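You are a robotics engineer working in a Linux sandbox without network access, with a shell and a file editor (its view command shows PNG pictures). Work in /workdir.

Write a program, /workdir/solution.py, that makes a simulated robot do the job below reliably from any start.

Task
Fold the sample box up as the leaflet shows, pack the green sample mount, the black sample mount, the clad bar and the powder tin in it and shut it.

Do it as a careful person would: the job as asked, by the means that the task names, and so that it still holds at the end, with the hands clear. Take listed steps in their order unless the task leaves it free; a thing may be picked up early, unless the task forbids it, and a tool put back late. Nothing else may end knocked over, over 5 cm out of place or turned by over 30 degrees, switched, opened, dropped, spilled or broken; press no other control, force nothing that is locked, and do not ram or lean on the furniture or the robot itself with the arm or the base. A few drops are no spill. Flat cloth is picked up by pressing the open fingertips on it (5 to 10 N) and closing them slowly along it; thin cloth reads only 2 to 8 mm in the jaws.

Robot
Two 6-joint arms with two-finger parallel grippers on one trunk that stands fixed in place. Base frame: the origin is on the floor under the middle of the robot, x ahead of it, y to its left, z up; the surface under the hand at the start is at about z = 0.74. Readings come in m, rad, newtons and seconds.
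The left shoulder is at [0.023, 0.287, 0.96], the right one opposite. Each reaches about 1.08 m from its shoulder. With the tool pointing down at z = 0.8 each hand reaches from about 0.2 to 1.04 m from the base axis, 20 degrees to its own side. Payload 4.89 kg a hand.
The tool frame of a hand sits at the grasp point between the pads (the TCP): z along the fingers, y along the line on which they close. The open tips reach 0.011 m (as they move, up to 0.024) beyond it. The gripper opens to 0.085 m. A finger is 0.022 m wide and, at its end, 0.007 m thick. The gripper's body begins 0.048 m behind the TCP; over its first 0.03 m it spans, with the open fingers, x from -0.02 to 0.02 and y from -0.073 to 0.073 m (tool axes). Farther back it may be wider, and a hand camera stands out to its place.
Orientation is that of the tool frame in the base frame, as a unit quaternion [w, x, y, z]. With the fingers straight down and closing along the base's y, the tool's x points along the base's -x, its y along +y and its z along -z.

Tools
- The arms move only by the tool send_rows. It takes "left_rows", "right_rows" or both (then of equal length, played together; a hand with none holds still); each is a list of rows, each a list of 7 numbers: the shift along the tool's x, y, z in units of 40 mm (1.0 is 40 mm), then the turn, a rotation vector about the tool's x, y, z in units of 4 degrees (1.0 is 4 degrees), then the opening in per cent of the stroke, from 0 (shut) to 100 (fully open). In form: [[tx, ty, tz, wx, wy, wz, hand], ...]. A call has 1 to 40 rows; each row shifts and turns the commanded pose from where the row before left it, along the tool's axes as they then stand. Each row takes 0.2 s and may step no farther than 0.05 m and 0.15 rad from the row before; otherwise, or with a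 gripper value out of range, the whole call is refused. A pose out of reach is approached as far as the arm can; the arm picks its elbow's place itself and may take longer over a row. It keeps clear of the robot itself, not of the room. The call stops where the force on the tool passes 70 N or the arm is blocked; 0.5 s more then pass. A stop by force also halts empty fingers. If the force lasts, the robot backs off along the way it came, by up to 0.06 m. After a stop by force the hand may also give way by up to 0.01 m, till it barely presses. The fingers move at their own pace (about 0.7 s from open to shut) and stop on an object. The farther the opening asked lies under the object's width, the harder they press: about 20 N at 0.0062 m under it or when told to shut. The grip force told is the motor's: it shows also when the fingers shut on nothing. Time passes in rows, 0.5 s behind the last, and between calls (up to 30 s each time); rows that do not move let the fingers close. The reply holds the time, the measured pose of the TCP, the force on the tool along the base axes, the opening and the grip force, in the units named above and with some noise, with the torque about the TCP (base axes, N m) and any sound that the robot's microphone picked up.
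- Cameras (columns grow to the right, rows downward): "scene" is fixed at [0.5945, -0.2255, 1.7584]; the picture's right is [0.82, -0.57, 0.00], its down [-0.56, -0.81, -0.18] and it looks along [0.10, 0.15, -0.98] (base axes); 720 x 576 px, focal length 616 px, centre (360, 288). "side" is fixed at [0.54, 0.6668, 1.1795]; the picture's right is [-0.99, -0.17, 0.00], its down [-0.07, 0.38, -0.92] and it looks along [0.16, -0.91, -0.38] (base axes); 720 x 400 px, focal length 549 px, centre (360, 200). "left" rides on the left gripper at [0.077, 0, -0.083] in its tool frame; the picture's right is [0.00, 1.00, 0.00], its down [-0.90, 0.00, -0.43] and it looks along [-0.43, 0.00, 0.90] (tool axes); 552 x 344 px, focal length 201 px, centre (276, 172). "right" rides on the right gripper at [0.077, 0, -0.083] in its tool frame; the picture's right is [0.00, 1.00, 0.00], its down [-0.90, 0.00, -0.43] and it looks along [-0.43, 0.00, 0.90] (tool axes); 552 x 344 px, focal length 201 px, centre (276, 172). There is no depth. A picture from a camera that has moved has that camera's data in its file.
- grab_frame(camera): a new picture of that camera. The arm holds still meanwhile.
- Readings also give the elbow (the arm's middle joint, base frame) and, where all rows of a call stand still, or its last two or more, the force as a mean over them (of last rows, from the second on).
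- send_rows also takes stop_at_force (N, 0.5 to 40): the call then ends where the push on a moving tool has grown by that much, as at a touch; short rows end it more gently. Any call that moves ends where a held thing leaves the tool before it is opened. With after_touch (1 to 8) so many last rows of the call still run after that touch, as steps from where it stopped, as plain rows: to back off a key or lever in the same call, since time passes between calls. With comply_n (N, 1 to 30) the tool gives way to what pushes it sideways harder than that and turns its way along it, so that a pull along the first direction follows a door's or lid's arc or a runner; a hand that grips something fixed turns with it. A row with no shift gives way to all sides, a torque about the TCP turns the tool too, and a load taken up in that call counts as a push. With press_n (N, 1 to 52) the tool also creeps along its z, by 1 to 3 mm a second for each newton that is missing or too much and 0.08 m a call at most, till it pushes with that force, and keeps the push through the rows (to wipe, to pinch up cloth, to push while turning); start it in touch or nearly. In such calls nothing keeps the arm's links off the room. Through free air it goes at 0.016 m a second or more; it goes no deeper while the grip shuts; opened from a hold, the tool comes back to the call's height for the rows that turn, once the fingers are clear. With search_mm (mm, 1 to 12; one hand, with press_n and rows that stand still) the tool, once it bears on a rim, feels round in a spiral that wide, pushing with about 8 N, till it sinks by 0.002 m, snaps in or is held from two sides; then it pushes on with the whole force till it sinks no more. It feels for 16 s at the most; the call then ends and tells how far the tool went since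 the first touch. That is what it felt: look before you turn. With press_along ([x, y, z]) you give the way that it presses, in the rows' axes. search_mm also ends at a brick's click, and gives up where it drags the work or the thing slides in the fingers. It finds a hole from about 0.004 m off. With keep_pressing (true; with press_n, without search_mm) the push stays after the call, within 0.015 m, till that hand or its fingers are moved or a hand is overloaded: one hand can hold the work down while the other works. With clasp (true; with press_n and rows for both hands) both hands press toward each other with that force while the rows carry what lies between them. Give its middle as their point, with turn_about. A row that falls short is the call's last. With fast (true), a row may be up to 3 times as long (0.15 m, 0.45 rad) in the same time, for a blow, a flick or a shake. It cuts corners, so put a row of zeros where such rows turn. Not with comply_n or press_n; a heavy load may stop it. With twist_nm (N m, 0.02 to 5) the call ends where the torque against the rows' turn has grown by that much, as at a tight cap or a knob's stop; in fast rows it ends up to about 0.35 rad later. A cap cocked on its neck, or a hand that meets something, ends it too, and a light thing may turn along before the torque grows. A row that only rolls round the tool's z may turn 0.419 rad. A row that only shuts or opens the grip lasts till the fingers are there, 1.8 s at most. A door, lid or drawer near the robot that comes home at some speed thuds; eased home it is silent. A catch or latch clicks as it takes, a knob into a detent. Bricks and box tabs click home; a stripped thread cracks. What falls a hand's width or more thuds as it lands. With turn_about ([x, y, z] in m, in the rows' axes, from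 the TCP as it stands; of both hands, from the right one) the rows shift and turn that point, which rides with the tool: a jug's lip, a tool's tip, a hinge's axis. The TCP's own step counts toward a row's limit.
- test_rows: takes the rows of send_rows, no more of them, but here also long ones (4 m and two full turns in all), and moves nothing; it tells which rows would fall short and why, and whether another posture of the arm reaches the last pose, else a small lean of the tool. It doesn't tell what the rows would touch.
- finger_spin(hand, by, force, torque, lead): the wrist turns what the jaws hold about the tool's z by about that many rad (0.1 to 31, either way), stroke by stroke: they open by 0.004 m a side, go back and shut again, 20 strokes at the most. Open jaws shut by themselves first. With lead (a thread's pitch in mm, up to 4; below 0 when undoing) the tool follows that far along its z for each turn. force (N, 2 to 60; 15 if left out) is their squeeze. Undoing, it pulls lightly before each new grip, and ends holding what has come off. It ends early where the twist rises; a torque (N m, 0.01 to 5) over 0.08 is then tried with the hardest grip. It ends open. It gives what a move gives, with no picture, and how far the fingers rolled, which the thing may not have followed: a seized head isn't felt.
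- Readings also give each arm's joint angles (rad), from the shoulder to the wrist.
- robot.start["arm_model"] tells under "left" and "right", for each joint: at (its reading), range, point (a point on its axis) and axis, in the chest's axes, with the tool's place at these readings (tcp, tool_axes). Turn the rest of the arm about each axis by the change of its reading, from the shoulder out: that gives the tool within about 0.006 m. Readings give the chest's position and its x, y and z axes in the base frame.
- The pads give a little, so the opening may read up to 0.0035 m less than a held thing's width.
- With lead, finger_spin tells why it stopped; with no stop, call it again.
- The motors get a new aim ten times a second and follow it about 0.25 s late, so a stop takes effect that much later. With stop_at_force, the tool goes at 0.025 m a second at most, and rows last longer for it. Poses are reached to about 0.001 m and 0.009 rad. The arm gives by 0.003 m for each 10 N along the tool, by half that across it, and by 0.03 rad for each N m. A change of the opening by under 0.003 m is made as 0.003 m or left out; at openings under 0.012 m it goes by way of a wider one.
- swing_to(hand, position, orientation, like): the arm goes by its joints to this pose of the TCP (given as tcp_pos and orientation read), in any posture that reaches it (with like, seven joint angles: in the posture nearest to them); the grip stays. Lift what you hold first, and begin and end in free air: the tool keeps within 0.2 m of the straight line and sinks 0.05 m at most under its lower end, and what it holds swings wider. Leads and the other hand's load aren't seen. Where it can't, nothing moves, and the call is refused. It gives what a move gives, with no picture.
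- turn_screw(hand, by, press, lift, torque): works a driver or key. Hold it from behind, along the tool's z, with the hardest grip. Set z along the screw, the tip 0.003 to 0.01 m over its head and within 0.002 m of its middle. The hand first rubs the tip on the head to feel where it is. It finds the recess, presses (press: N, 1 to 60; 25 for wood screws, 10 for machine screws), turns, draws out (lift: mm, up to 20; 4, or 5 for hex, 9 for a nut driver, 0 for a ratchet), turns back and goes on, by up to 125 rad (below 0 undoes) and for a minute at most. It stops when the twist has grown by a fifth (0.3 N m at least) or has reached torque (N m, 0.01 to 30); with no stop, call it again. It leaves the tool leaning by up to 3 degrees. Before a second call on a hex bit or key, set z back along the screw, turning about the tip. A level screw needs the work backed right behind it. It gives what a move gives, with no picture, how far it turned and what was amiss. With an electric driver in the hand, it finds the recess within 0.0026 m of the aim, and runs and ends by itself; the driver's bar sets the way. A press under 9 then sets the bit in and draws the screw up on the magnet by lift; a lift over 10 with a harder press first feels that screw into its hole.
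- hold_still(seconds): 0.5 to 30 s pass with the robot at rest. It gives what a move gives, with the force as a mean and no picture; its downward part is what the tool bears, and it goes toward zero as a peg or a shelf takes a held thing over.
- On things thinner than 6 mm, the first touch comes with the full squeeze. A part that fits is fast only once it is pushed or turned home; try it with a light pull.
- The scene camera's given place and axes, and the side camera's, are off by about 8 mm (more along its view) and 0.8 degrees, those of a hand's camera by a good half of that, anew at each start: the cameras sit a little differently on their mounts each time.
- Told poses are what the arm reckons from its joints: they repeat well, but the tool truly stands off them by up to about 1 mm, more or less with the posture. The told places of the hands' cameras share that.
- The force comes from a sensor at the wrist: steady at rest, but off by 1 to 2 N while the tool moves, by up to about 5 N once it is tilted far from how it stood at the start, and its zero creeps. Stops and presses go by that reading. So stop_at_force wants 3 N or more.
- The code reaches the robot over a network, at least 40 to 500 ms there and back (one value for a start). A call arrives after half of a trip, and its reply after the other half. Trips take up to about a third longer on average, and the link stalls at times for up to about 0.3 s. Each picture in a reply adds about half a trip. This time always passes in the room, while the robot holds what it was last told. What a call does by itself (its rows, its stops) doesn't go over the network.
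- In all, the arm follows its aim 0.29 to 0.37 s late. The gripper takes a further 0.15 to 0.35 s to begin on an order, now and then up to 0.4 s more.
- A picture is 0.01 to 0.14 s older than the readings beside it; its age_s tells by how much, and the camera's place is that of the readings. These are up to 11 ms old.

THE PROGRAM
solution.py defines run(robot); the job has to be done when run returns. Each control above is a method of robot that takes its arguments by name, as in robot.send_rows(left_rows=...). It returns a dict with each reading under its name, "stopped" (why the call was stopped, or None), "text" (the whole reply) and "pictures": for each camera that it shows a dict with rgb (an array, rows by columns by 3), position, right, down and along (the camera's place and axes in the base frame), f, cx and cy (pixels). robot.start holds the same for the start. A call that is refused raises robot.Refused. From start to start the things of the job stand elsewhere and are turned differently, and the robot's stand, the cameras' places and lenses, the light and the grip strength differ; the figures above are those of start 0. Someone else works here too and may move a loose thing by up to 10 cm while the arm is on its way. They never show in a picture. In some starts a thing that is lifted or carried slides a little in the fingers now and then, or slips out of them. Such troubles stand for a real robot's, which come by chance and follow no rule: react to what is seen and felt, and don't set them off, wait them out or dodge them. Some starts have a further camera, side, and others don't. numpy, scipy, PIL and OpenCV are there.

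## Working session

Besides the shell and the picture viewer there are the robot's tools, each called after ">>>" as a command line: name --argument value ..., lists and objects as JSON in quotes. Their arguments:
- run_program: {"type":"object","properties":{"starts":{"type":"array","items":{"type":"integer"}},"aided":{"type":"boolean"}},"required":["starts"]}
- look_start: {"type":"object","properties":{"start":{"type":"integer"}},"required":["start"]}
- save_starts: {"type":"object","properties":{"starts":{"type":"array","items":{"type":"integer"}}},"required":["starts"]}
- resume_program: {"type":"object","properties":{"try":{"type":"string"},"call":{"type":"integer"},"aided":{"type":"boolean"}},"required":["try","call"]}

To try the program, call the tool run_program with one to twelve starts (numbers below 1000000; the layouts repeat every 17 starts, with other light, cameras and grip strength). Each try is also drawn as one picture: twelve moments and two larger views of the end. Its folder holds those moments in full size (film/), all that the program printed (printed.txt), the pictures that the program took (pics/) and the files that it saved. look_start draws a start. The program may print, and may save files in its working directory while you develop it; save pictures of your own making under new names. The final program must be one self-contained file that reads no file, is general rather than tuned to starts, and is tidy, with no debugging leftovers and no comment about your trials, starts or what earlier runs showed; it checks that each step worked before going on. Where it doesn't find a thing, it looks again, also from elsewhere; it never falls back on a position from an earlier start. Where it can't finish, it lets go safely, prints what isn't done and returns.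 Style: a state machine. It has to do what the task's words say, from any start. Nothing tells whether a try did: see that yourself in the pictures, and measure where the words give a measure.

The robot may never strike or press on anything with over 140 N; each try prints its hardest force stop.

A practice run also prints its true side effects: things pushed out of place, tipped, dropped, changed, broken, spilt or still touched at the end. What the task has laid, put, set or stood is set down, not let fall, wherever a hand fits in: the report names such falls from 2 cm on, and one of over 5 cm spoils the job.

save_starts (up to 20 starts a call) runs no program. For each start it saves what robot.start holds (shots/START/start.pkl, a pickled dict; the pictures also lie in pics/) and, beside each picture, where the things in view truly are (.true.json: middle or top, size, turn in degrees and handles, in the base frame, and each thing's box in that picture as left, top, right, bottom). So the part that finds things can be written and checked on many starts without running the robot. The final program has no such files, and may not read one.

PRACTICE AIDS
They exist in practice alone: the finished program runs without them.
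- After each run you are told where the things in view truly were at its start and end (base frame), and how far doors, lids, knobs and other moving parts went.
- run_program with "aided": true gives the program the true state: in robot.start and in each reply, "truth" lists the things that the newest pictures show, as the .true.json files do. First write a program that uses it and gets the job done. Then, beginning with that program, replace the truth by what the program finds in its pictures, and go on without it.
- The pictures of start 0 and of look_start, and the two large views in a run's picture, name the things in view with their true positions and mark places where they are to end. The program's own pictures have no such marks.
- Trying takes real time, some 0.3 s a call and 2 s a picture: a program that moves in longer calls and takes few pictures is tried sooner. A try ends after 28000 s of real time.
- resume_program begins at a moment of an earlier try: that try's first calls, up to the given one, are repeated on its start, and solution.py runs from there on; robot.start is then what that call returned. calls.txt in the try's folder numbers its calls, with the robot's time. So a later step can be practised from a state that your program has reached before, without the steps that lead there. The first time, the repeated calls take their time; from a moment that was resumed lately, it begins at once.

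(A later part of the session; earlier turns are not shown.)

>>> run_program --starts '[172,174,175,177,178,180,181,183,186,187]' --aided true

```text
start 172: the program ran to its end; ended at 1582 s after 654 calls; force stops 0; side effects: none; picture: runs/079_start172/film.png
truly, at the start (base frame, m): sample box middle [0.758, -0.214, 0.741], turned -112.0 degrees; green sample mount middle [0.767, 0.147, 0.75], turned 20.0 degrees; sample box inside top [0.759, -0.214, 0.743], turned -112.0 degrees; black sample mount middle [0.692, -0.015, 0.75], turned -55.0 degrees; clad bar middle [0.674, -0.387, 0.749], turned -23.0 degrees; powder tin middle [0.852, -0.468, 0.752], turned -11.0 degrees; outer cone middle [0.78, 0.265, 0.876], turned -90.0 degrees; union nut middle [0.78, 0.265, 0.839], turned -90.0 degrees; sample box left front ear middle [0.71, -0.074, 0.741], turned to 0.0 degrees (shut 90.0, open 0.0); sample box inner wall middle [0.627, -0.16, 0.741], turned to 0.0 degrees (shut 90.0, open 0.0); sample box wall top middle [0.647, -0.168, 0.741], turned to 0.0 degrees (shut 90.0, open 0.0); sample box front wall middle [0.669, -0.177, 0.741], turned to -0.0 degrees (shut 90.0, open 0.0); scrap tray middle [0.86, 0.11, 0.752], turned -90.0 degrees; sample box right front ear middle [0.625, -0.279, 0.741], turned to 0.0 degrees (shut 90.0, open 0.0); sample box left side middle [0.8, -0.111, 0.741], turned to 0.0 degrees (shut 90.0, open 0.0); burnt lens middle [0.75, 0.405, 0.748], turned -90.0 degrees
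truly, at the end (base frame, m): sample box middle [0.638, -0.152, 0.741], turned -84.0 degrees; green sample mount middle [0.608, -0.122, 0.753], turned 23.0 degrees; sample box inside top [0.64, -0.152, 0.743], turned -84.0 degrees; black sample mount middle [0.662, -0.116, 0.753], turned -120.0 degrees; clad bar middle [0.673, -0.184, 0.752], turned -84.0 degrees; powder tin middle [0.623, -0.187, 0.755], turned 22.0 degrees; sample box right front ear middle [0.572, -0.226, 0.761], turned to 89.5 degrees (shut 90.0, open 0.0); sample box wall top middle [0.565, -0.159, 0.78], turned to 89.7 degrees (shut 90.0, open 0.0); sample box front wall middle [0.562, -0.159, 0.761], turned to 89.2 degrees (shut 90.0, open 0.0); sample box inner wall middle [0.569, -0.159, 0.761], turned to 89.3 degrees (shut 90.0, open 0.0); sample box lid flap middle [0.574, -0.158, 0.761], turned to 97.2 degrees (shut 90.0, open 0.0); sample box right side middle [0.648, -0.243, 0.761], turned to 89.1 degrees (shut 90.0, open 0.0); sample box right lid wing middle [0.65, -0.239, 0.763], turned to 87.0 degrees (shut 90.0, open 0.0); sample box left front ear middle [0.559, -0.092, 0.761], turned to 89.5 degrees (shut 90.0, open 0.0)
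truly, parts that move: sample box left front ear turns from 90 (shut) to 0 (open) degrees: 0 at the start, -35.7 to 156.6 on the way, 89.5 at the end; sample box inner wall turns from 90 (shut) to 0 (open) degrees: 0 at the start, -0.2 to 109.5 on the way, 89.3 at the end; sample box wall top turns from 90 (shut) to 0 (open) degrees: 0 at the start, -0.4 to 98.5 on the way, 89.7 at the end; sample box front wall turns from 90 (shut) to 0 (open) degrees: -0 at the start, -0 to 90.8 on the way, 89.2 at the end; sample box right front ear turns from 90 (shut) to 0 (open) degrees: 0 at the start, -46.4 to 148.8 on the way, 89.5 at the end; sample box left side turns from 90 (shut) to 0 (open) degrees: 0 at the start, -0.1 to 148.2 on the way, 89.1 at the end; sample box right side turns from 90 (shut) to 0 (open) degrees: 0 at the start, -0.1 to 150.9 on the way, 89.1 at the end; sample box back wall turns from 90 (shut) to 0 (open) degrees: -0 at the start, -0.3 to 90.6 on the way, 90.6 at the end
crease right wing: no bare table beside the right wing
crease right wing: no bare table beside the right wing
pack green sample mount: dropped for the test at 107
pack black sample mount: dropped for the test at 66
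pack clad bar: dropped for the test at 61
pack powder tin: dropped for the test at 100
The box is folded, packed and shut.

start 174: the program ran to its end; ended at 1471 s after 694 calls; force stops 0; side effects: none; picture: runs/079_start174/film.png
truly, at the start (base frame, m): sample box middle [0.664, -0.212, 0.742], turned 88.0 degrees; green sample mount middle [0.588, 0.11, 0.75], turned 97.0 degrees; sample box inside top [0.662, -0.212, 0.743], turned 88.0 degrees; black sample mount middle [0.634, -0.017, 0.75], turned -150.0 degrees; clad bar middle [0.612, -0.418, 0.749], turned -68.0 degrees; powder tin middle [0.741, -0.423, 0.752], turned -152.0 degrees; outer cone middle [0.63, 0.265, 0.876], turned -90.0 degrees; union nut middle [0.63, 0.265, 0.839], turned -90.0 degrees; scrap tray middle [0.71, 0.11, 0.752], turned -90.0 degrees; sample box left back ear middle [0.565, -0.32, 0.742], turned to 0.0 degrees (shut 90.0, open 0.0); sample box right back ear middle [0.572, -0.099, 0.742], turned to 0.0 degrees (shut 90.0, open 0.0); sample box left lid wing middle [0.471, -0.308, 0.741], turned to 0.0 degrees (shut 90.0, open 0.0); sample box right side middle [0.667, -0.101, 0.742], turned to -0.0 degrees (shut 90.0, open 0.0); sample box left side middle [0.661, -0.323, 0.742], turned to -0.0 degrees (shut 90.0, open 0.0); sample box right lid wing middle [0.477, -0.105, 0.741], turned to 0.0 degrees (shut 90.0, open 0.0); sample box back wall middle [0.568, -0.209, 0.742], turned to -0.1 degrees (shut 90.0, open 0.0)
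truly, at the end (base frame, m): sample box middle [0.519, -0.147, 0.741], turned -87.0 degrees; green sample mount middle [0.493, -0.115, 0.753], turned -138.0 degrees; sample box inside top [0.521, -0.147, 0.743], turned -87.0 degrees; black sample mount middle [0.55, -0.112, 0.753], turned 143.0 degrees; clad bar middle [0.527, -0.265, 0.754], turned 0.0 degrees; powder tin middle [0.741, -0.423, 0.752], turned -152.0 degrees; sample box right front ear middle [0.45, -0.218, 0.761], turned to 89.5 degrees (shut 90.0, open 0.0); sample box right side middle [0.524, -0.238, 0.761], turned to 89.4 degrees (shut 90.0, open 0.0); sample box wall top middle [0.446, -0.151, 0.78], turned to 91.6 degrees (shut 90.0, open 0.0); sample box inner wall middle [0.45, -0.15, 0.761], turned to 87.4 degrees (shut 90.0, open 0.0); sample box front wall middle [0.443, -0.151, 0.761], turned to 89.2 degrees (shut 90.0, open 0.0); sample box right back ear middle [0.596, -0.212, 0.761], turned to 89.7 degrees (shut 90.0, open 0.0); sample box right lid wing middle [0.659, -0.233, 0.836], turned to 66.4 degrees (shut 90.0, open 0.0); sample box left front ear middle [0.443, -0.083, 0.761], turned to 89.5 degrees (shut 90.0, open 0.0); sample box back wall middle [0.611, -0.142, 0.754], turned to 38.3 degrees (shut 90.0, open 0.0); sample box left side middle [0.515, -0.055, 0.761], turned to 89.3 degrees (shut 90.0, open 0.0)
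truly, parts that move: sample box left back ear turns from 90 (shut) to 0 (open) degrees: 0 at the start, -43.5 to 154.2 on the way, 89.6 at the end; sample box right back ear turns from 90 (shut) to 0 (open) degrees: 0 at the start, -44.3 to 154.2 on the way, 89.7 at the end; sample box left lid wing turns from 90 (shut) to 0 (open) degrees: 0 at the start, -0.1 to 124.1 on the way, 66.3 at the end; sample box right side turns from 90 (shut) to 0 (open) degrees: -0 at the start, -0.2 to 150.3 on the way, 89.4 at the end; sample box left side turns from 90 (shut) to 0 (open) degrees: -0 at the start, -0.1 to 150.2 on the way, 89.3 at the end; sample box right lid wing turns from 90 (shut) to 0 (open) degrees: 0 at the start, 0 to 123.9 on the way, 66.4 at the end; sample box back wall turns from 90 (shut) to 0 (open) degrees: -0.1 at the start, -0.3 to 47.2 on the way, 38.3 at the end; sample box lid flap turns from 90 (shut) to 0 (open) degrees: -0 at the start, -0 to 118.8 on the way, 65.9 at the end
pack green sample mount: dropped for the test at 77
pack black sample mount: the black sample mount is not between the fingers
pack black sample mount: dropped for the test at 63
pack clad bar: dropped for the test at 99
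pack clad bar: the left hand fell short
pack clad bar: the left hand fell short
pack clad bar: the left hand fell short
pack clad bar: the left hand fell short
pack clad bar: the left hand fell short
pack clad bar: the left hand fell short
pack clad bar: the left hand fell short
pack clad bar: the left hand fell short
find_items: the left hand fell short
recover: the left hand fell short
recover: the left hand fell short
recover: the left hand fell short
recover: the left hand fell short
The hands could not be taken all the way back: the left hand fell short
Gave up at 'recover'. Not done: packing the clad bar, packing the powder tin, shutting the box.

start 175: the program ran to its end; ended at 1028 s after 472 calls; force stops 0; side effects: none; picture: runs/079_start175/film.png
truly, at the start (base frame, m): sample box middle [0.685, -0.215, 0.742], turned -109.0 degrees; green sample mount middle [0.681, 0.153, 0.75], turned 27.0 degrees; sample box inside top [0.687, -0.215, 0.743], turned -109.0 degrees; black sample mount middle [0.825, -0.027, 0.75], turned -129.0 degrees; clad bar middle [0.57, -0.438, 0.749], turned 141.0 degrees; powder tin middle [0.808, -0.469, 0.752], turned 65.0 degrees; sample box right front ear middle [0.557, -0.287, 0.742], turned to -0.0 degrees (shut 90.0, open 0.0); outer cone middle [0.73, 0.315, 0.876], turned -90.0 degrees; sample box right side middle [0.649, -0.32, 0.742], turned to -0.0 degrees (shut 90.0, open 0.0); sample box left front ear middle [0.629, -0.078, 0.742], turned to -0.0 degrees (shut 90.0, open 0.0); union nut middle [0.73, 0.315, 0.839], turned -90.0 degrees; sample box inner wall middle [0.551, -0.168, 0.742], turned to 0.0 degrees (shut 90.0, open 0.0); sample box right back ear middle [0.739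, -0.351, 0.742], turned to 0.0 degrees (shut 90.0, open 0.0); sample box left side middle [0.722, -0.11, 0.742], turned to -0.0 degrees (shut 90.0, open 0.0); sample box wall top middle [0.573, -0.176, 0.742], turned to 0.0 degrees (shut 90.0, open 0.0); sample box front wall middle [0.594, -0.183, 0.742], turned to -0.0 degrees (shut 90.0, open 0.0)
truly, at the end (base frame, m): sample box middle [0.589, -0.124, 0.741], turned -85.0 degrees; green sample mount middle [0.558, -0.094, 0.753], turned -61.0 degrees; sample box inside top [0.591, -0.124, 0.743], turned -85.0 degrees; black sample mount middle [0.615, -0.088, 0.753], turned 91.0 degrees; clad bar middle [0.613, -0.241, 0.768], turned 95.0 degrees; powder tin middle [0.808, -0.469, 0.752], turned 65.0 degrees; sample box right front ear middle [0.522, -0.198, 0.761], turned to 89.5 degrees (shut 90.0, open 0.0); sample box right side middle [0.598, -0.216, 0.761], turned to 89.8 degrees (shut 90.0, open 0.0); sample box wall top middle [0.516, -0.131, 0.781], turned to 90.0 degrees (shut 90.0, open 0.0); sample box front wall middle [0.513, -0.132, 0.761], turned to 89.2 degrees (shut 90.0, open 0.0); sample box inner wall middle [0.52, -0.131, 0.761], turned to 89.0 degrees (shut 90.0, open 0.0); sample box right back ear middle [0.669, -0.186, 0.761], turned to 89.0 degrees (shut 90.0, open 0.0); sample box left front ear middle [0.51, -0.064, 0.761], turned to 89.5 degrees (shut 90.0, open 0.0); sample box right lid wing middle [0.734, -0.204, 0.835], turned to 66.4 degrees (shut 90.0, open 0.0); sample box back wall middle [0.681, -0.116, 0.753], turned to 37.6 degrees (shut 90.0, open 0.0); sample box left side middle [0.58, -0.033, 0.761], turned to 88.9 degrees (shut 90.0, open 0.0)
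truly, parts that move: sample box right front ear turns from 90 (shut) to 0 (open) degrees: -0 at the start, -46.7 to 152.5 on the way, 89.5 at the end; sample box right side turns from 90 (shut) to 0 (open) degrees: -0 at the start, -0.1 to 151 on the way, 89.8 at the end; sample box left front ear turns from 90 (shut) to 0 (open) degrees: -0 at the start, -38.6 to 155.4 on the way, 89.5 at the end; sample box inner wall turns from 90 (shut) to 0 (open) degrees: 0 at the start, -0.5 to 109.1 on the way, 89 at the end; sample box right back ear turns from 90 (shut) to 0 (open) degrees: 0 at the start, -46.7 to 152.3 on the way, 89 at the end; sample box left side turns from 90 (shut) to 0 (open) degrees: -0 at the start, -0.1 to 148.9 on the way, 88.9 at the end; sample box wall top turns from 90 (shut) to 0 (open) degrees: 0 at the start, -0.5 to 98.5 on the way, 90 at the end; sample box front wall turns from 90 (shut) to 0 (open) degrees: -0 at the start, -0.1 to 90.7 on the way, 89.2 at the end
pack green sample mount: dropped for the test at 82
pack black sample mount: dropped for the test at 82
pack clad bar: dropped for the test at 111
pack clad bar: the left hand fell short
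recover: the left hand fell short
recover: the left hand fell short
recover: the left hand fell short
recover: the left hand fell short
The hands could not be taken all the way back: the left hand fell short
Gave up at 'recover'. Not done: packing the clad bar, packing the powder tin, shutting the box.

start 177: the program ran to its end; ended at 1331 s after 635 calls; force stops 0; side effects: black sample mount was let fall 4 cm into its place; picture: runs/079_start177/film.png
truly, at the start (base frame, m): sample box middle [0.62, -0.109, 0.741], turned -117.0 degrees; green sample mount middle [0.599, 0.182, 0.75], turned -162.0 degrees; sample box inside top [0.621, -0.109, 0.743], turned -117.0 degrees; black sample mount middle [0.584, 0.111, 0.75], turned -168.0 degrees; clad bar middle [0.468, -0.339, 0.749], turned 64.0 degrees; powder tin middle [0.492, -0.478, 0.752], turned -54.0 degrees; outer cone middle [0.63, 0.315, 0.876], turned -90.0 degrees; union nut middle [0.63, 0.315, 0.839], turned -90.0 degrees; sample box left front ear middle [0.584, 0.035, 0.741], turned to 0.0 degrees (shut 90.0, open 0.0); sample box right back ear middle [0.654, -0.251, 0.741], turned to 0.0 degrees (shut 90.0, open 0.0); sample box right lid wing middle [0.742, -0.286, 0.741], turned to 0.0 degrees (shut 90.0, open 0.0); sample box inner wall middle [0.494, -0.044, 0.741], turned to 0.0 degrees (shut 90.0, open 0.0); sample box right side middle [0.569, -0.207, 0.741], turned to 0.0 degrees (shut 90.0, open 0.0); scrap tray middle [0.71, 0.16, 0.752], turned -90.0 degrees; sample box wall top middle [0.514, -0.054, 0.741], turned to 0.0 degrees (shut 90.0, open 0.0); sample box left side middle [0.671, -0.01, 0.741], turned to 0.0 degrees (shut 90.0, open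 0.0)
truly, at the end (base frame, m): sample box middle [0.514, -0.128, 0.741], turned -85.0 degrees; green sample mount middle [0.484, -0.1, 0.753], turned -157.0 degrees; sample box inside top [0.516, -0.128, 0.743], turned -85.0 degrees; black sample mount middle [0.54, -0.096, 0.753], turned 156.0 degrees; clad bar middle [0.548, -0.158, 0.757], turned 95.0 degrees; powder tin middle [0.497, -0.162, 0.755], turned 128.0 degrees; sample box right front ear middle [0.448, -0.202, 0.761], turned to 89.5 degrees (shut 90.0, open 0.0); outer cone middle [0.63, 0.315, 0.876], turned -90.0 degrees; sample box wall top middle [0.441, -0.135, 0.78], turned to 90.1 degrees (shut 90.0, open 0.0); sample box right side middle [0.523, -0.219, 0.761], turned to 90.0 degrees (shut 90.0, open 0.0); union nut middle [0.63, 0.315, 0.839], turned -90.0 degrees; sample box front wall middle [0.438, -0.135, 0.761], turned to 89.2 degrees (shut 90.0, open 0.0); sample box right lid wing middle [0.525, -0.215, 0.762], turned to 87.2 degrees (shut 90.0, open 0.0); sample box inner wall middle [0.445, -0.134, 0.761], turned to 88.9 degrees (shut 90.0, open 0.0); sample box lid flap middle [0.451, -0.134, 0.759], turned to 98.7 degrees (shut 90.0, open 0.0); sample box lid middle [0.519, -0.128, 0.777], turned to 92.0 degrees (shut 90.0, open 0.0)
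truly, parts that move: sample box left front ear turns from 90 (shut) to 0 (open) degrees: 0 at the start, -39.8 to 157.5 on the way, 89.5 at the end; sample box right back ear turns from 90 (shut) to 0 (open) degrees: 0 at the start, -45.3 to 153.9 on the way, 90 at the end; sample box right lid wing turns from 90 (shut) to 0 (open) degrees: 0 at the start, 0 to 123.5 on the way, 87.2 at the end; sample box inner wall turns from 90 (shut) to 0 (open) degrees: 0 at the start, -0.3 to 109.2 on the way, 88.9 at the end; sample box right side turns from 90 (shut) to 0 (open) degrees: 0 at the start, -0.1 to 150.6 on the way, 90 at the end; sample box wall top turns from 90 (shut) to 0 (open) degrees: 0 at the start, -0.4 to 98.3 on the way, 90.1 at the end; sample box left side turns from 90 (shut) to 0 (open) degrees: 0 at the start, -0.1 to 149.2 on the way, 89.3 at the end; sample box right front ear turns from 90 (shut) to 0 (open) degrees: 0 at the start, -45.4 to 154.1 on the way, 89.5 at the end
pack green sample mount: dropped for the test at 102
pack black sample mount: the fingers came down on something
pack black sample mount: dropped for the test at 69
pack clad bar: dropped for the test at 122
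pack powder tin: dropped for the test at 95
The box is folded, packed and shut.

start 178: the program ran to its end; ended at 1467 s after 571 calls; force stops 0; side effects: none; picture: runs/079_start178/film.png
truly, at the start (base frame, m): sample box middle [0.57, -0.135, 0.741], turned -77.0 degrees; green sample mount middle [0.594, 0.137, 0.75], turned -100.0 degrees; sample box inside top [0.572, -0.134, 0.743], turned -77.0 degrees; black sample mount middle [0.541, 0.054, 0.75], turned -107.0 degrees; clad bar middle [0.534, -0.432, 0.749], turned -110.0 degrees; powder tin middle [0.74, -0.37, 0.752], turned -47.0 degrees; sample box right front ear middle [0.501, -0.265, 0.741], turned to 0.0 degrees (shut 90.0, open 0.0); sample box right side middle [0.596, -0.243, 0.741], turned to 0.0 degrees (shut 90.0, open 0.0); sample box right back ear middle [0.689, -0.221, 0.741], turned to 0.0 degrees (shut 90.0, open 0.0); outer cone middle [0.63, 0.315, 0.876], turned -90.0 degrees; sample box front wall middle [0.476, -0.157, 0.741], turned to -0.0 degrees (shut 90.0, open 0.0); sample box wall top middle [0.454, -0.162, 0.741], turned to 0.0 degrees (shut 90.0, open 0.0); sample box inner wall middle [0.432, -0.167, 0.741], turned to 0.0 degrees (shut 90.0, open 0.0); union nut middle [0.63, 0.315, 0.839], turned -90.0 degrees; sample box left side middle [0.545, -0.027, 0.741], turned to 0.0 degrees (shut 90.0, open 0.0); sample box left back ear middle [0.638, -0.005, 0.741], turned to 0.0 degrees (shut 90.0, open 0.0)
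truly, at the end (base frame, m): sample box middle [0.518, -0.145, 0.741], turned -83.0 degrees; green sample mount middle [0.489, -0.114, 0.753], turned -20.0 degrees; sample box inside top [0.519, -0.145, 0.743], turned -83.0 degrees; black sample mount middle [0.543, -0.106, 0.753], turned -163.0 degrees; clad bar middle [0.554, -0.174, 0.752], turned -83.0 degrees; powder tin middle [0.498, -0.179, 0.755], turned 87.0 degrees; sample box right front ear middle [0.453, -0.221, 0.761], turned to 89.5 degrees (shut 90.0, open 0.0); sample box wall top middle [0.445, -0.154, 0.78], turned to 89.7 degrees (shut 90.0, open 0.0); outer cone middle [0.63, 0.315, 0.876], turned -90.0 degrees; sample box front wall middle [0.441, -0.154, 0.761], turned to 89.2 degrees (shut 90.0, open 0.0); sample box inner wall middle [0.449, -0.153, 0.761], turned to 89.3 degrees (shut 90.0, open 0.0); sample box right side middle [0.529, -0.236, 0.761], turned to 89.2 degrees (shut 90.0, open 0.0); sample box right lid wing middle [0.531, -0.232, 0.763], turned to 87.1 degrees (shut 90.0, open 0.0); sample box lid flap middle [0.455, -0.152, 0.759], turned to 98.7 degrees (shut 90.0, open 0.0); union nut middle [0.63, 0.315, 0.839], turned -90.0 degrees; burnt lens middle [0.6, 0.455, 0.748], turned -90.0 degrees
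truly, parts that move: sample box right front ear turns from 90 (shut) to 0 (open) degrees: 0 at the start, -42.3 to 153.7 on the way, 89.5 at the end; sample box right side turns from 90 (shut) to 0 (open) degrees: 0 at the start, -0.1 to 149.8 on the way, 89.2 at the end; sample box right back ear turns from 90 (shut) to 0 (open) degrees: 0 at the start, -42.3 to 153.4 on the way, 90 at the end; sample box front wall turns from 90 (shut) to 0 (open) degrees: -0 at the start, -0 to 90.7 on the way, 89.2 at the end; sample box wall top turns from 90 (shut) to 0 (open) degrees: 0 at the start, -0.4 to 98.4 on the way, 89.7 at the end; sample box inner wall turns from 90 (shut) to 0 (open) degrees: 0 at the start, -0.7 to 108.1 on the way, 89.3 at the end; sample box left side turns from 90 (shut) to 0 (open) degrees: 0 at the start, -0.1 to 149.6 on the way, 89.3 at the end; sample box left back ear turns from 90 (shut) to 0 (open) degrees: 0 at the start, -41.4 to 155.8 on the way, 90.8 at the end
pack green sample mount: dropped for the test at 122
pack black sample mount: dropped for the test at 64
pack clad bar: dropped for the test at 103
pack powder tin: dropped for the test at 73
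The box is folded, packed and shut.

start 180: the program ran to its end; ended at 1368 s after 595 calls; force stops 0; side effects: none; picture: runs/079_start180/film.png
truly, at the start (base frame, m): sample box middle [0.613, -0.225, 0.742], turned -64.0 degrees; green sample mount middle [0.466, -0.064, 0.75], turned 173.0 degrees; sample box inside top [0.615, -0.225, 0.743], turned -64.0 degrees; black sample mount middle [0.576, -0.031, 0.75], turned -170.0 degrees; clad bar middle [0.467, -0.442, 0.749], turned 25.0 degrees; powder tin middle [0.61, -0.454, 0.752], turned 139.0 degrees; outer cone middle [0.63, 0.215, 0.876], turned -90.0 degrees; union nut middle [0.63, 0.215, 0.839], turned -90.0 degrees; scrap tray middle [0.71, 0.06, 0.752], turned -90.0 degrees; sample box left back ear middle [0.65, -0.084, 0.742], turned to 0.0 degrees (shut 90.0, open 0.0); sample box left lid wing middle [0.739, -0.051, 0.741], turned to 0.0 degrees (shut 90.0, open 0.0); sample box left side middle [0.564, -0.126, 0.742], turned to -0.0 degrees (shut 90.0, open 0.0); sample box right front ear middle [0.574, -0.368, 0.742], turned to -0.0 degrees (shut 90.0, open 0.0); sample box lid middle [0.781, -0.143, 0.741], turned to 0.1 degrees (shut 90.0, open 0.0); sample box back wall middle [0.7, -0.183, 0.742], turned to -0.1 degrees (shut 90.0, open 0.0); head leaflet middle [0.919, 0.215, 0.873], turned -90.0 degrees
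truly, at the end (base frame, m): sample box middle [0.515, -0.179, 0.741], turned -83.0 degrees; green sample mount middle [0.484, -0.151, 0.753], turned -126.0 degrees; sample box inside top [0.517, -0.179, 0.743], turned -83.0 degrees; black sample mount middle [0.539, -0.145, 0.753], turned 139.0 degrees; clad bar middle [0.543, -0.286, 0.77], turned 97.0 degrees; powder tin middle [0.61, -0.454, 0.752], turned 139.0 degrees; sample box right front ear middle [0.451, -0.255, 0.761], turned to 89.5 degrees (shut 90.0, open 0.0); sample box wall top middle [0.442, -0.188, 0.781], turned to 89.2 degrees (shut 90.0, open 0.0); sample box front wall middle [0.439, -0.189, 0.761], turned to 89.2 degrees (shut 90.0, open 0.0); sample box inner wall middle [0.446, -0.188, 0.761], turned to 89.8 degrees (shut 90.0, open 0.0); sample box right side middle [0.527, -0.27, 0.761], turned to 89.6 degrees (shut 90.0, open 0.0); sample box left front ear middle [0.434, -0.121, 0.761], turned to 89.5 degrees (shut 90.0, open 0.0); burnt lens middle [0.6, 0.355, 0.748], turned -90.0 degrees; outer cone middle [0.63, 0.215, 0.876], turned -90.0 degrees; union nut middle [0.63, 0.215, 0.839], turned -90.0 degrees; sample box right back ear middle [0.597, -0.238, 0.761], turned to 89.0 degrees (shut 90.0, open 0.0)
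truly, parts that move: sample box left back ear turns from 90 (shut) to 0 (open) degrees: 0 at the start, -41.6 to 156.1 on the way, 91.2 at the end; sample box left lid wing turns from 90 (shut) to 0 (open) degrees: 0 at the start, 0 to 123.5 on the way, 66.2 at the end; sample box left side turns from 90 (shut) to 0 (open) degrees: -0 at the start, -0.1 to 149.6 on the way, 89.3 at the end; sample box right front ear turns from 90 (shut) to 0 (open) degrees: -0 at the start, -42.8 to 152.2 on the way, 89.5 at the end; sample box lid turns from 90 (shut) to 0 (open) degrees: 0.1 at the start, -0.2 to 45.8 on the way, 18.6 at the end; sample box back wall turns from 90 (shut) to 0 (open) degrees: -0.1 at the start, -0.3 to 46.9 on the way, 38.2 at the end; sample box inner wall turns from 90 (shut) to 0 (open) degrees: 0 at the start, -0.6 to 109.2 on the way, 89.8 at the end; sample box wall top turns from 90 (shut) to 0 (open) degrees: 0 at the start, -0.5 to 98.3 on the way, 89.2 at the end
pack green sample mount: dropped for the test at 77
pack black sample mount: dropped for the test at 82
pack clad bar: dropped for the test at 106
pack clad bar: the clad bar is not under the fingers
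pack clad bar: the left hand fell short
pack clad bar: the left hand fell short
pack clad bar: the left hand fell short
pack clad bar: the left hand fell short
pack clad bar: the left hand fell short
pack clad bar: the left hand fell short
recover: the left hand fell short
pack clad bar: the left hand fell short
pack clad bar: the left hand fell short
Gave up at 'pack clad bar'. Not done: packing the clad bar, packing the powder tin, shutting the box.

start 181: the program ran to its end; ended at 1374 s after 629 calls; force stops 0; side effects: clad bar was let fall 5 cm into its place; picture: runs/079_start181/film.png
truly, at the start (base frame, m): sample box middle [0.579, -0.287, 0.742], turned -104.0 degrees; green sample mount middle [0.566, -0.004, 0.75], turned 153.0 degrees; sample box inside top [0.58, -0.288, 0.743], turned -104.0 degrees; black sample mount middle [0.468, -0.082, 0.75], turned -112.0 degrees; clad bar middle [0.634, -0.481, 0.749], turned -104.0 degrees; powder tin middle [0.769, -0.435, 0.755], turned -49.0 degrees; outer cone middle [0.63, 0.215, 0.876], turned -90.0 degrees; sample box right front ear middle [0.457, -0.37, 0.741], turned to 0.0 degrees (shut 90.0, open 0.0); sample box left front ear middle [0.512, -0.156, 0.742], turned to -0.0 degrees (shut 90.0, open 0.0); sample box left side middle [0.606, -0.18, 0.742], turned to -0.0 degrees (shut 90.0, open 0.0); union nut middle [0.63, 0.215, 0.839], turned -90.0 degrees; scrap tray middle [0.71, 0.06, 0.752], turned -90.0 degrees; sample box right side middle [0.551, -0.395, 0.741], turned to 0.0 degrees (shut 90.0, open 0.0); sample box wall top middle [0.463, -0.258, 0.742], turned to 0.0 degrees (shut 90.0, open 0.0); sample box inner wall middle [0.441, -0.252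, 0.742], turned to 0.0 degrees (shut 90.0, open 0.0); sample box front wall middle [0.485, -0.263, 0.742], turned to 0.0 degrees (shut 90.0, open 0.0)
truly, at the end (base frame, m): sample box middle [0.515, -0.18, 0.741], turned -85.0 degrees; green sample mount middle [0.485, -0.149, 0.753], turned 164.0 degrees; sample box inside top [0.517, -0.18, 0.743], turned -85.0 degrees; black sample mount middle [0.54, -0.145, 0.753], turned 104.0 degrees; clad bar middle [0.549, -0.21, 0.752], turned -85.0 degrees; powder tin middle [0.493, -0.215, 0.755], turned -72.0 degrees; sample box right front ear middle [0.448, -0.254, 0.761], turned to 89.5 degrees (shut 90.0, open 0.0); sample box wall top middle [0.442, -0.187, 0.78], turned to 91.3 degrees (shut 90.0, open 0.0); sample box front wall middle [0.439, -0.187, 0.761], turned to 89.2 degrees (shut 90.0, open 0.0); sample box inner wall middle [0.446, -0.186, 0.761], turned to 87.6 degrees (shut 90.0, open 0.0); sample box lid flap middle [0.453, -0.186, 0.759], turned to 100.9 degrees (shut 90.0, open 0.0); sample box right side middle [0.523, -0.272, 0.761], turned to 89.3 degrees (shut 90.0, open 0.0); sample box right lid wing middle [0.526, -0.267, 0.762], turned to 87.1 degrees (shut 90.0, open 0.0); sample box lid middle [0.52, -0.18, 0.777], turned to 92.1 degrees (shut 90.0, open 0.0); sample box left front ear middle [0.436, -0.12, 0.761], turned to 89.5 degrees (shut 90.0, open 0.0); burnt lens middle [0.6, 0.355, 0.748], turned -90.0 degrees
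truly, parts that move: sample box right front ear turns from 90 (shut) to 0 (open) degrees: 0 at the start, -42.6 to 151.4 on the way, 89.5 at the end; sample box left front ear turns from 90 (shut) to 0 (open) degrees: -0 at the start, -42.5 to 153.5 on the way, 89.5 at the end; sample box left side turns from 90 (shut) to 0 (open) degrees: -0 at the start, -0.2 to 149.9 on the way, 89.3 at the end; sample box right side turns from 90 (shut) to 0 (open) degrees: 0 at the start, -0.1 to 149.9 on the way, 89.3 at the end; sample box wall top turns from 90 (shut) to 0 (open) degrees: 0 at the start, -0.5 to 98.3 on the way, 91.3 at the end; sample box inner wall turns from 90 (shut) to 0 (open) degrees: 0 at the start, -0.6 to 109.1 on the way, 87.6 at the end; sample box front wall turns from 90 (shut) to 0 (open) degrees: 0 at the start, 0 to 90.7 on the way, 89.2 at the end; sample box right back ear turns from 90 (shut) to 0 (open) degrees: 0 at the start, -42.5 to 151.9 on the way, 90 at the end
pack green sample mount: dropped for the test at 86
pack black sample mount: dropped for the test at 75
pack clad bar: dropped for the test at 54
pack powder tin: dropped for the test at 64
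The box is folded, packed and shut.

start 183: the program ran to its end; ended at 1382 s after 614 calls; force stops 0; side effects: powder tin was let fall 4 cm into its place; picture: runs/079_start183/film.png
truly, at the start (base frame, m): sample box middle [0.713, -0.14, 0.741], turned -87.0 degrees; green sample mount middle [0.618, 0.032, 0.75], turned 40.0 degrees; sample box inside top [0.714, -0.14, 0.743], turned -87.0 degrees; black sample mount middle [0.835, 0.038, 0.75], turned -58.0 degrees; clad bar middle [0.58, -0.363, 0.749], turned 102.0 degrees; powder tin middle [0.741, -0.411, 0.752], turned 127.0 degrees; outer cone middle [0.73, 0.315, 0.876], turned -90.0 degrees; union nut middle [0.73, 0.315, 0.839], turned -90.0 degrees; scrap tray middle [0.81, 0.16, 0.752], turned -90.0 degrees; sample box left front ear middle [0.61, -0.034, 0.741], turned to 0.0 degrees (shut 90.0, open 0.0); sample box right front ear middle [0.621, -0.256, 0.741], turned to 0.0 degrees (shut 90.0, open 0.0); sample box left side middle [0.708, -0.029, 0.741], turned to 0.0 degrees (shut 90.0, open 0.0); sample box right side middle [0.718, -0.251, 0.741], turned to 0.0 degrees (shut 90.0, open 0.0); sample box left back ear middle [0.803, -0.025, 0.741], turned to 0.0 degrees (shut 90.0, open 0.0); sample box inner wall middle [0.571, -0.147, 0.741], turned to 0.0 degrees (shut 90.0, open 0.0); sample box wall top middle [0.594, -0.146, 0.741], turned to 0.0 degrees (shut 90.0, open 0.0)
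truly, at the end (base frame, m): sample box middle [0.591, -0.141, 0.741], turned -84.0 degrees; green sample mount middle [0.56, -0.11, 0.753], turned 22.0 degrees; sample box inside top [0.592, -0.141, 0.743], turned -84.0 degrees; black sample mount middle [0.617, -0.105, 0.753], turned -12.0 degrees; clad bar middle [0.626, -0.173, 0.752], turned 96.0 degrees; powder tin middle [0.571, -0.176, 0.755], turned 147.0 degrees; sample box right front ear middle [0.524, -0.215, 0.761], turned to 89.5 degrees (shut 90.0, open 0.0); sample box wall top middle [0.517, -0.148, 0.78], turned to 89.6 degrees (shut 90.0, open 0.0); sample box front wall middle [0.514, -0.149, 0.761], turned to 89.2 degrees (shut 90.0, open 0.0); sample box inner wall middle [0.521, -0.148, 0.761], turned to 89.4 degrees (shut 90.0, open 0.0); sample box lid flap middle [0.528, -0.147, 0.759], turned to 101.6 degrees (shut 90.0, open 0.0); sample box right side middle [0.6, -0.232, 0.761], turned to 89.2 degrees (shut 90.0, open 0.0); sample box right lid wing middle [0.602, -0.228, 0.763], turned to 87.1 degrees (shut 90.0, open 0.0); sample box left front ear middle [0.511, -0.081, 0.761], turned to 89.5 degrees (shut 90.0, open 0.0); sample box lid middle [0.595, -0.141, 0.777], turned to 91.9 degrees (shut 90.0, open 0.0); outer cone middle [0.73, 0.315, 0.876], turned -90.0 degrees
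truly, parts that move: sample box left front ear turns from 90 (shut) to 0 (open) degrees: 0 at the start, -40.3 to 153.1 on the way, 89.5 at the end; sample box right front ear turns from 90 (shut) to 0 (open) degrees: 0 at the start, -38.1 to 153.6 on the way, 89.5 at the end; sample box left side turns from 90 (shut) to 0 (open) degrees: 0 at the start, -0.1 to 149.3 on the way, 89.3 at the end; sample box right side turns from 90 (shut) to 0 (open) degrees: 0 at the start, -0.1 to 148.8 on the way, 89.2 at the end; sample box left back ear turns from 90 (shut) to 0 (open) degrees: 0 at the start, -40.2 to 152.5 on the way, 90 at the end; sample box inner wall turns from 90 (shut) to 0 (open) degrees: 0 at the start, -0.3 to 109.1 on the way, 89.4 at the end; sample box wall top turns from 90 (shut) to 0 (open) degrees: 0 at the start, -0.4 to 98.3 on the way, 89.6 at the end; sample box back wall turns from 90 (shut) to 0 (open) degrees: -0 at the start, -0.3 to 90.6 on the way, 90.6 at the end
pack green sample mount: dropped for the test at 85
pack black sample mount: dropped for the test at 87
pack clad bar: dropped for the test at 68
pack powder tin: dropped for the test at 63
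The box is folded, packed and shut.

start 186: the program ran to its end; ended at 1262 s after 561 calls; force stops 0; side effects: none; picture: runs/079_start186/film.png
truly, at the start (base frame, m): sample box middle [0.736, -0.145, 0.742], turned -63.0 degrees; green sample mount middle [0.562, 0.043, 0.75], turned -142.0 degrees; sample box inside top [0.737, -0.144, 0.743], turned -63.0 degrees; black sample mount middle [0.679, 0.062, 0.75], turned 71.0 degrees; clad bar middle [0.722, -0.374, 0.749], turned -3.0 degrees; powder tin middle [0.616, -0.359, 0.752], turned 1.0 degrees; sample box inner wall middle [0.609, -0.208, 0.742], turned to 0.0 degrees (shut 90.0, open 0.0); sample box wall top middle [0.63, -0.198, 0.742], turned to 0.0 degrees (shut 90.0, open 0.0); outer cone middle [0.73, 0.315, 0.876], turned -90.0 degrees; sample box front wall middle [0.65, -0.188, 0.742], turned to -0.0 degrees (shut 90.0, open 0.0); sample box right front ear middle [0.699, -0.288, 0.742], turned to -0.0 degrees (shut 90.0, open 0.0); union nut middle [0.73, 0.315, 0.839], turned -90.0 degrees; sample box left side middle [0.686, -0.045, 0.742], turned to -0.0 degrees (shut 90.0, open 0.0); sample box left front ear middle [0.599, -0.09, 0.742], turned to -0.0 degrees (shut 90.0, open 0.0); sample box left back ear middle [0.771, -0.003, 0.742], turned to 0.0 degrees (shut 90.0, open 0.0); scrap tray middle [0.81, 0.16, 0.752], turned -90.0 degrees
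truly, at the end (base frame, m): sample box middle [0.601, -0.158, 0.741], turned -83.0 degrees; green sample mount middle [0.571, -0.127, 0.753], turned 150.0 degrees; sample box inside top [0.603, -0.157, 0.743], turned -83.0 degrees; black sample mount middle [0.626, -0.121, 0.753], turned -26.0 degrees; clad bar middle [0.637, -0.187, 0.752], turned 97.0 degrees; powder tin middle [0.582, -0.193, 0.755], turned 39.0 degrees; sample box right front ear middle [0.536, -0.233, 0.761], turned to 89.5 degrees (shut 90.0, open 0.0); sample box wall top middle [0.528, -0.166, 0.78], turned to 89.7 degrees (shut 90.0, open 0.0); sample box front wall middle [0.525, -0.167, 0.761], turned to 89.2 degrees (shut 90.0, open 0.0); sample box inner wall middle [0.532, -0.166, 0.761], turned to 89.2 degrees (shut 90.0, open 0.0); sample box lid flap middle [0.538, -0.165, 0.759], turned to 98.0 degrees (shut 90.0, open 0.0); sample box right side middle [0.612, -0.249, 0.761], turned to 89.3 degrees (shut 90.0, open 0.0); sample box right lid wing middle [0.614, -0.244, 0.763], turned to 87.1 degrees (shut 90.0, open 0.0); sample box left front ear middle [0.52, -0.099, 0.761], turned to 89.5 degrees (shut 90.0, open 0.0); sample box lid middle [0.606, -0.157, 0.777], turned to 91.8 degrees (shut 90.0, open 0.0); outer cone middle [0.73, 0.315, 0.876], turned -90.0 degrees
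truly, parts that move: sample box inner wall turns from 90 (shut) to 0 (open) degrees: 0 at the start, -0.7 to 108.4 on the way, 89.2 at the end; sample box wall top turns from 90 (shut) to 0 (open) degrees: 0 at the start, -0.5 to 98.8 on the way, 89.7 at the end; sample box front wall turns from 90 (shut) to 0 (open) degrees: -0 at the start, -0 to 90.8 on the way, 89.2 at the end; sample box right front ear turns from 90 (shut) to 0 (open) degrees: -0 at the start, -48.2 to 155.4 on the way, 89.5 at the end; sample box left side turns from 90 (shut) to 0 (open) degrees: -0 at the start, -0.1 to 150 on the way, 89.2 at the end; sample box left front ear turns from 90 (shut) to 0 (open) degrees: -0 at the start, -43.1 to 157.2 on the way, 89.5 at the end; sample box left back ear turns from 90 (shut) to 0 (open) degrees: 0 at the start, -43.1 to 155.8 on the way, 90.1 at the end; sample box right side turns from 90 (shut) to 0 (open) degrees: -0 at the start, -0.1 to 151.4 on the way, 89.3 at the end
pack green sample mount: dropped for the test at 92
pack black sample mount: dropped for the test at 105
pack clad bar: dropped for the test at 101
pack powder tin: dropped for the test at 57
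The box is folded, packed and shut.

start 187: the program ran to its end; ended at 1311 s after 542 calls; force stops 0; side effects: green sample mount was let fall 4 cm into its place; picture: runs/079_start187/film.png
truly, at the start (base frame, m): sample box middle [0.695, -0.121, 0.741], turned -82.0 degrees; green sample mount middle [0.625, 0.067, 0.75], turned -18.0 degrees; sample box inside top [0.697, -0.121, 0.743], turned -82.0 degrees; black sample mount middle [0.673, 0.138, 0.75], turned 79.0 degrees; clad bar middle [0.644, -0.393, 0.749], turned -89.0 degrees; powder tin middle [0.897, -0.357, 0.752], turned -131.0 degrees; sample box left front ear middle [0.584, -0.024, 0.741], turned to 0.0 degrees (shut 90.0, open 0.0); outer cone middle [0.73, 0.315, 0.876], turned -90.0 degrees; union nut middle [0.73, 0.315, 0.839], turned -90.0 degrees; sample box left side middle [0.68, -0.011, 0.741], turned to 0.0 degrees (shut 90.0, open 0.0); sample box right front ear middle [0.613, -0.244, 0.741], turned to 0.0 degrees (shut 90.0, open 0.0); sample box left back ear middle [0.775, 0.001, 0.741], turned to 0.0 degrees (shut 90.0, open 0.0); sample box wall top middle [0.577, -0.137, 0.741], turned to 0.0 degrees (shut 90.0, open 0.0); sample box front wall middle [0.599, -0.134, 0.741], turned to -0.0 degrees (shut 90.0, open 0.0); sample box inner wall middle [0.554, -0.14, 0.741], turned to 0.0 degrees (shut 90.0, open 0.0); scrap tray middle [0.81, 0.16, 0.752], turned -90.0 degrees
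truly, at the end (base frame, m): sample box middle [0.598, -0.139, 0.741], turned -84.0 degrees; green sample mount middle [0.569, -0.111, 0.753], turned 42.0 degrees; sample box inside top [0.6, -0.139, 0.743], turned -84.0 degrees; black sample mount middle [0.621, -0.106, 0.753], turned 165.0 degrees; clad bar middle [0.632, -0.17, 0.752], turned -84.0 degrees; powder tin middle [0.578, -0.177, 0.755], turned 153.0 degrees; sample box right front ear middle [0.531, -0.213, 0.761], turned to 89.5 degrees (shut 90.0, open 0.0); sample box wall top middle [0.525, -0.146, 0.78], turned to 93.4 degrees (shut 90.0, open 0.0); sample box front wall middle [0.521, -0.147, 0.761], turned to 89.2 degrees (shut 90.0, open 0.0); sample box inner wall middle [0.528, -0.146, 0.761], turned to 85.5 degrees (shut 90.0, open 0.0); sample box lid flap middle [0.535, -0.145, 0.759], turned to 100.8 degrees (shut 90.0, open 0.0); sample box right side middle [0.607, -0.23, 0.761], turned to 89.6 degrees (shut 90.0, open 0.0); sample box right lid wing middle [0.609, -0.226, 0.763], turned to 87.1 degrees (shut 90.0, open 0.0); sample box left front ear middle [0.518, -0.079, 0.761], turned to 89.5 degrees (shut 90.0, open 0.0); outer cone middle [0.73, 0.315, 0.876], turned -90.0 degrees; sample box lid middle [0.602, -0.139, 0.777], turned to 91.8 degrees (shut 90.0, open 0.0)
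truly, parts that move: sample box left front ear turns from 90 (shut) to 0 (open) degrees: 0 at the start, -43.3 to 152.6 on the way, 89.5 at the end; sample box left side turns from 90 (shut) to 0 (open) degrees: 0 at the start, -0.1 to 150.1 on the way, 89.4 at the end; sample box right front ear turns from 90 (shut) to 0 (open) degrees: 0 at the start, -47.6 to 154.8 on the way, 89.5 at the end; sample box left back ear turns from 90 (shut) to 0 (open) degrees: 0 at the start, -43.2 to 153.3 on the way, 90 at the end; sample box wall top turns from 90 (shut) to 0 (open) degrees: 0 at the start, -0.5 to 98.7 on the way, 93.4 at the end; sample box front wall turns from 90 (shut) to 0 (open) degrees: -0 at the start, -0 to 90.7 on the way, 89.2 at the end; sample box inner wall turns from 90 (shut) to 0 (open) degrees: 0 at the start, -0.3 to 108.9 on the way, 85.5 at the end; sample box back wall turns from 90 (shut) to 0 (open) degrees: -0 at the start, -0.3 to 90.6 on the way, 90.6 at the end
pack green sample mount: dropped for the test at 73
pack black sample mount: dropped for the test at 72
pack clad bar: dropped for the test at 53
pack powder tin: dropped for the test at 85
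The box is folded, packed and shut.
```

```bash
cd /workdir; ls; ls src src/dev dev 2>/dev/null | head -120; wc -l src/*.py
```

```text
__pycache__
a.png
dev
o1.txt
o2.txt
pics
runs
shots
solution.py
src
src_v1
src_v2
src_v3
src_v4
src_v5
src_v6
src_v7
src_v8
src_v9
start0
truth_summary.py
dev:
a.txt
b.txt
base0.py
build.py
c26.pkl
dry.py
final_v1.py
final_v9.py
hook.py
kin.py
lg.sh
lib.py
mk.sh
mont.py
montage66.py
o.png
off.py
p_ajar.py
p_caught.py
p_drop.py
p_drop2.py
rect.py
sh.sh
sub.py
t1.py
t10.py
t11.py
t12.py
t13.py
t14.py
t15.py
t16.py
t17.py
t18.py
t19.py
t2.py
t20.py
t21.py
t22.py
t23.py
t24.py
t25.py
t26.py
t27.py
t28.py
t29.py
t3.py
t30.py
t31.py
t32.py
t33.py
t34.py
t35.py
t36.py
t37.py
t38.py
t39.py
t4.py
t40.py
t41.py
t42.py
t5.py
t6.py
t7.py
t8.py
t9.py
util.py
v.py

src:
10_head.py
20_box.py
30_vision.py
40_robot.py
45_plans.py
50_job.py
   88 src/10_head.py
  105 src/20_box.py
  509 src/30_vision.py
  250 src/40_robot.py
  136 src/45_plans.py
  930 src/50_job.py
 2018 total
```

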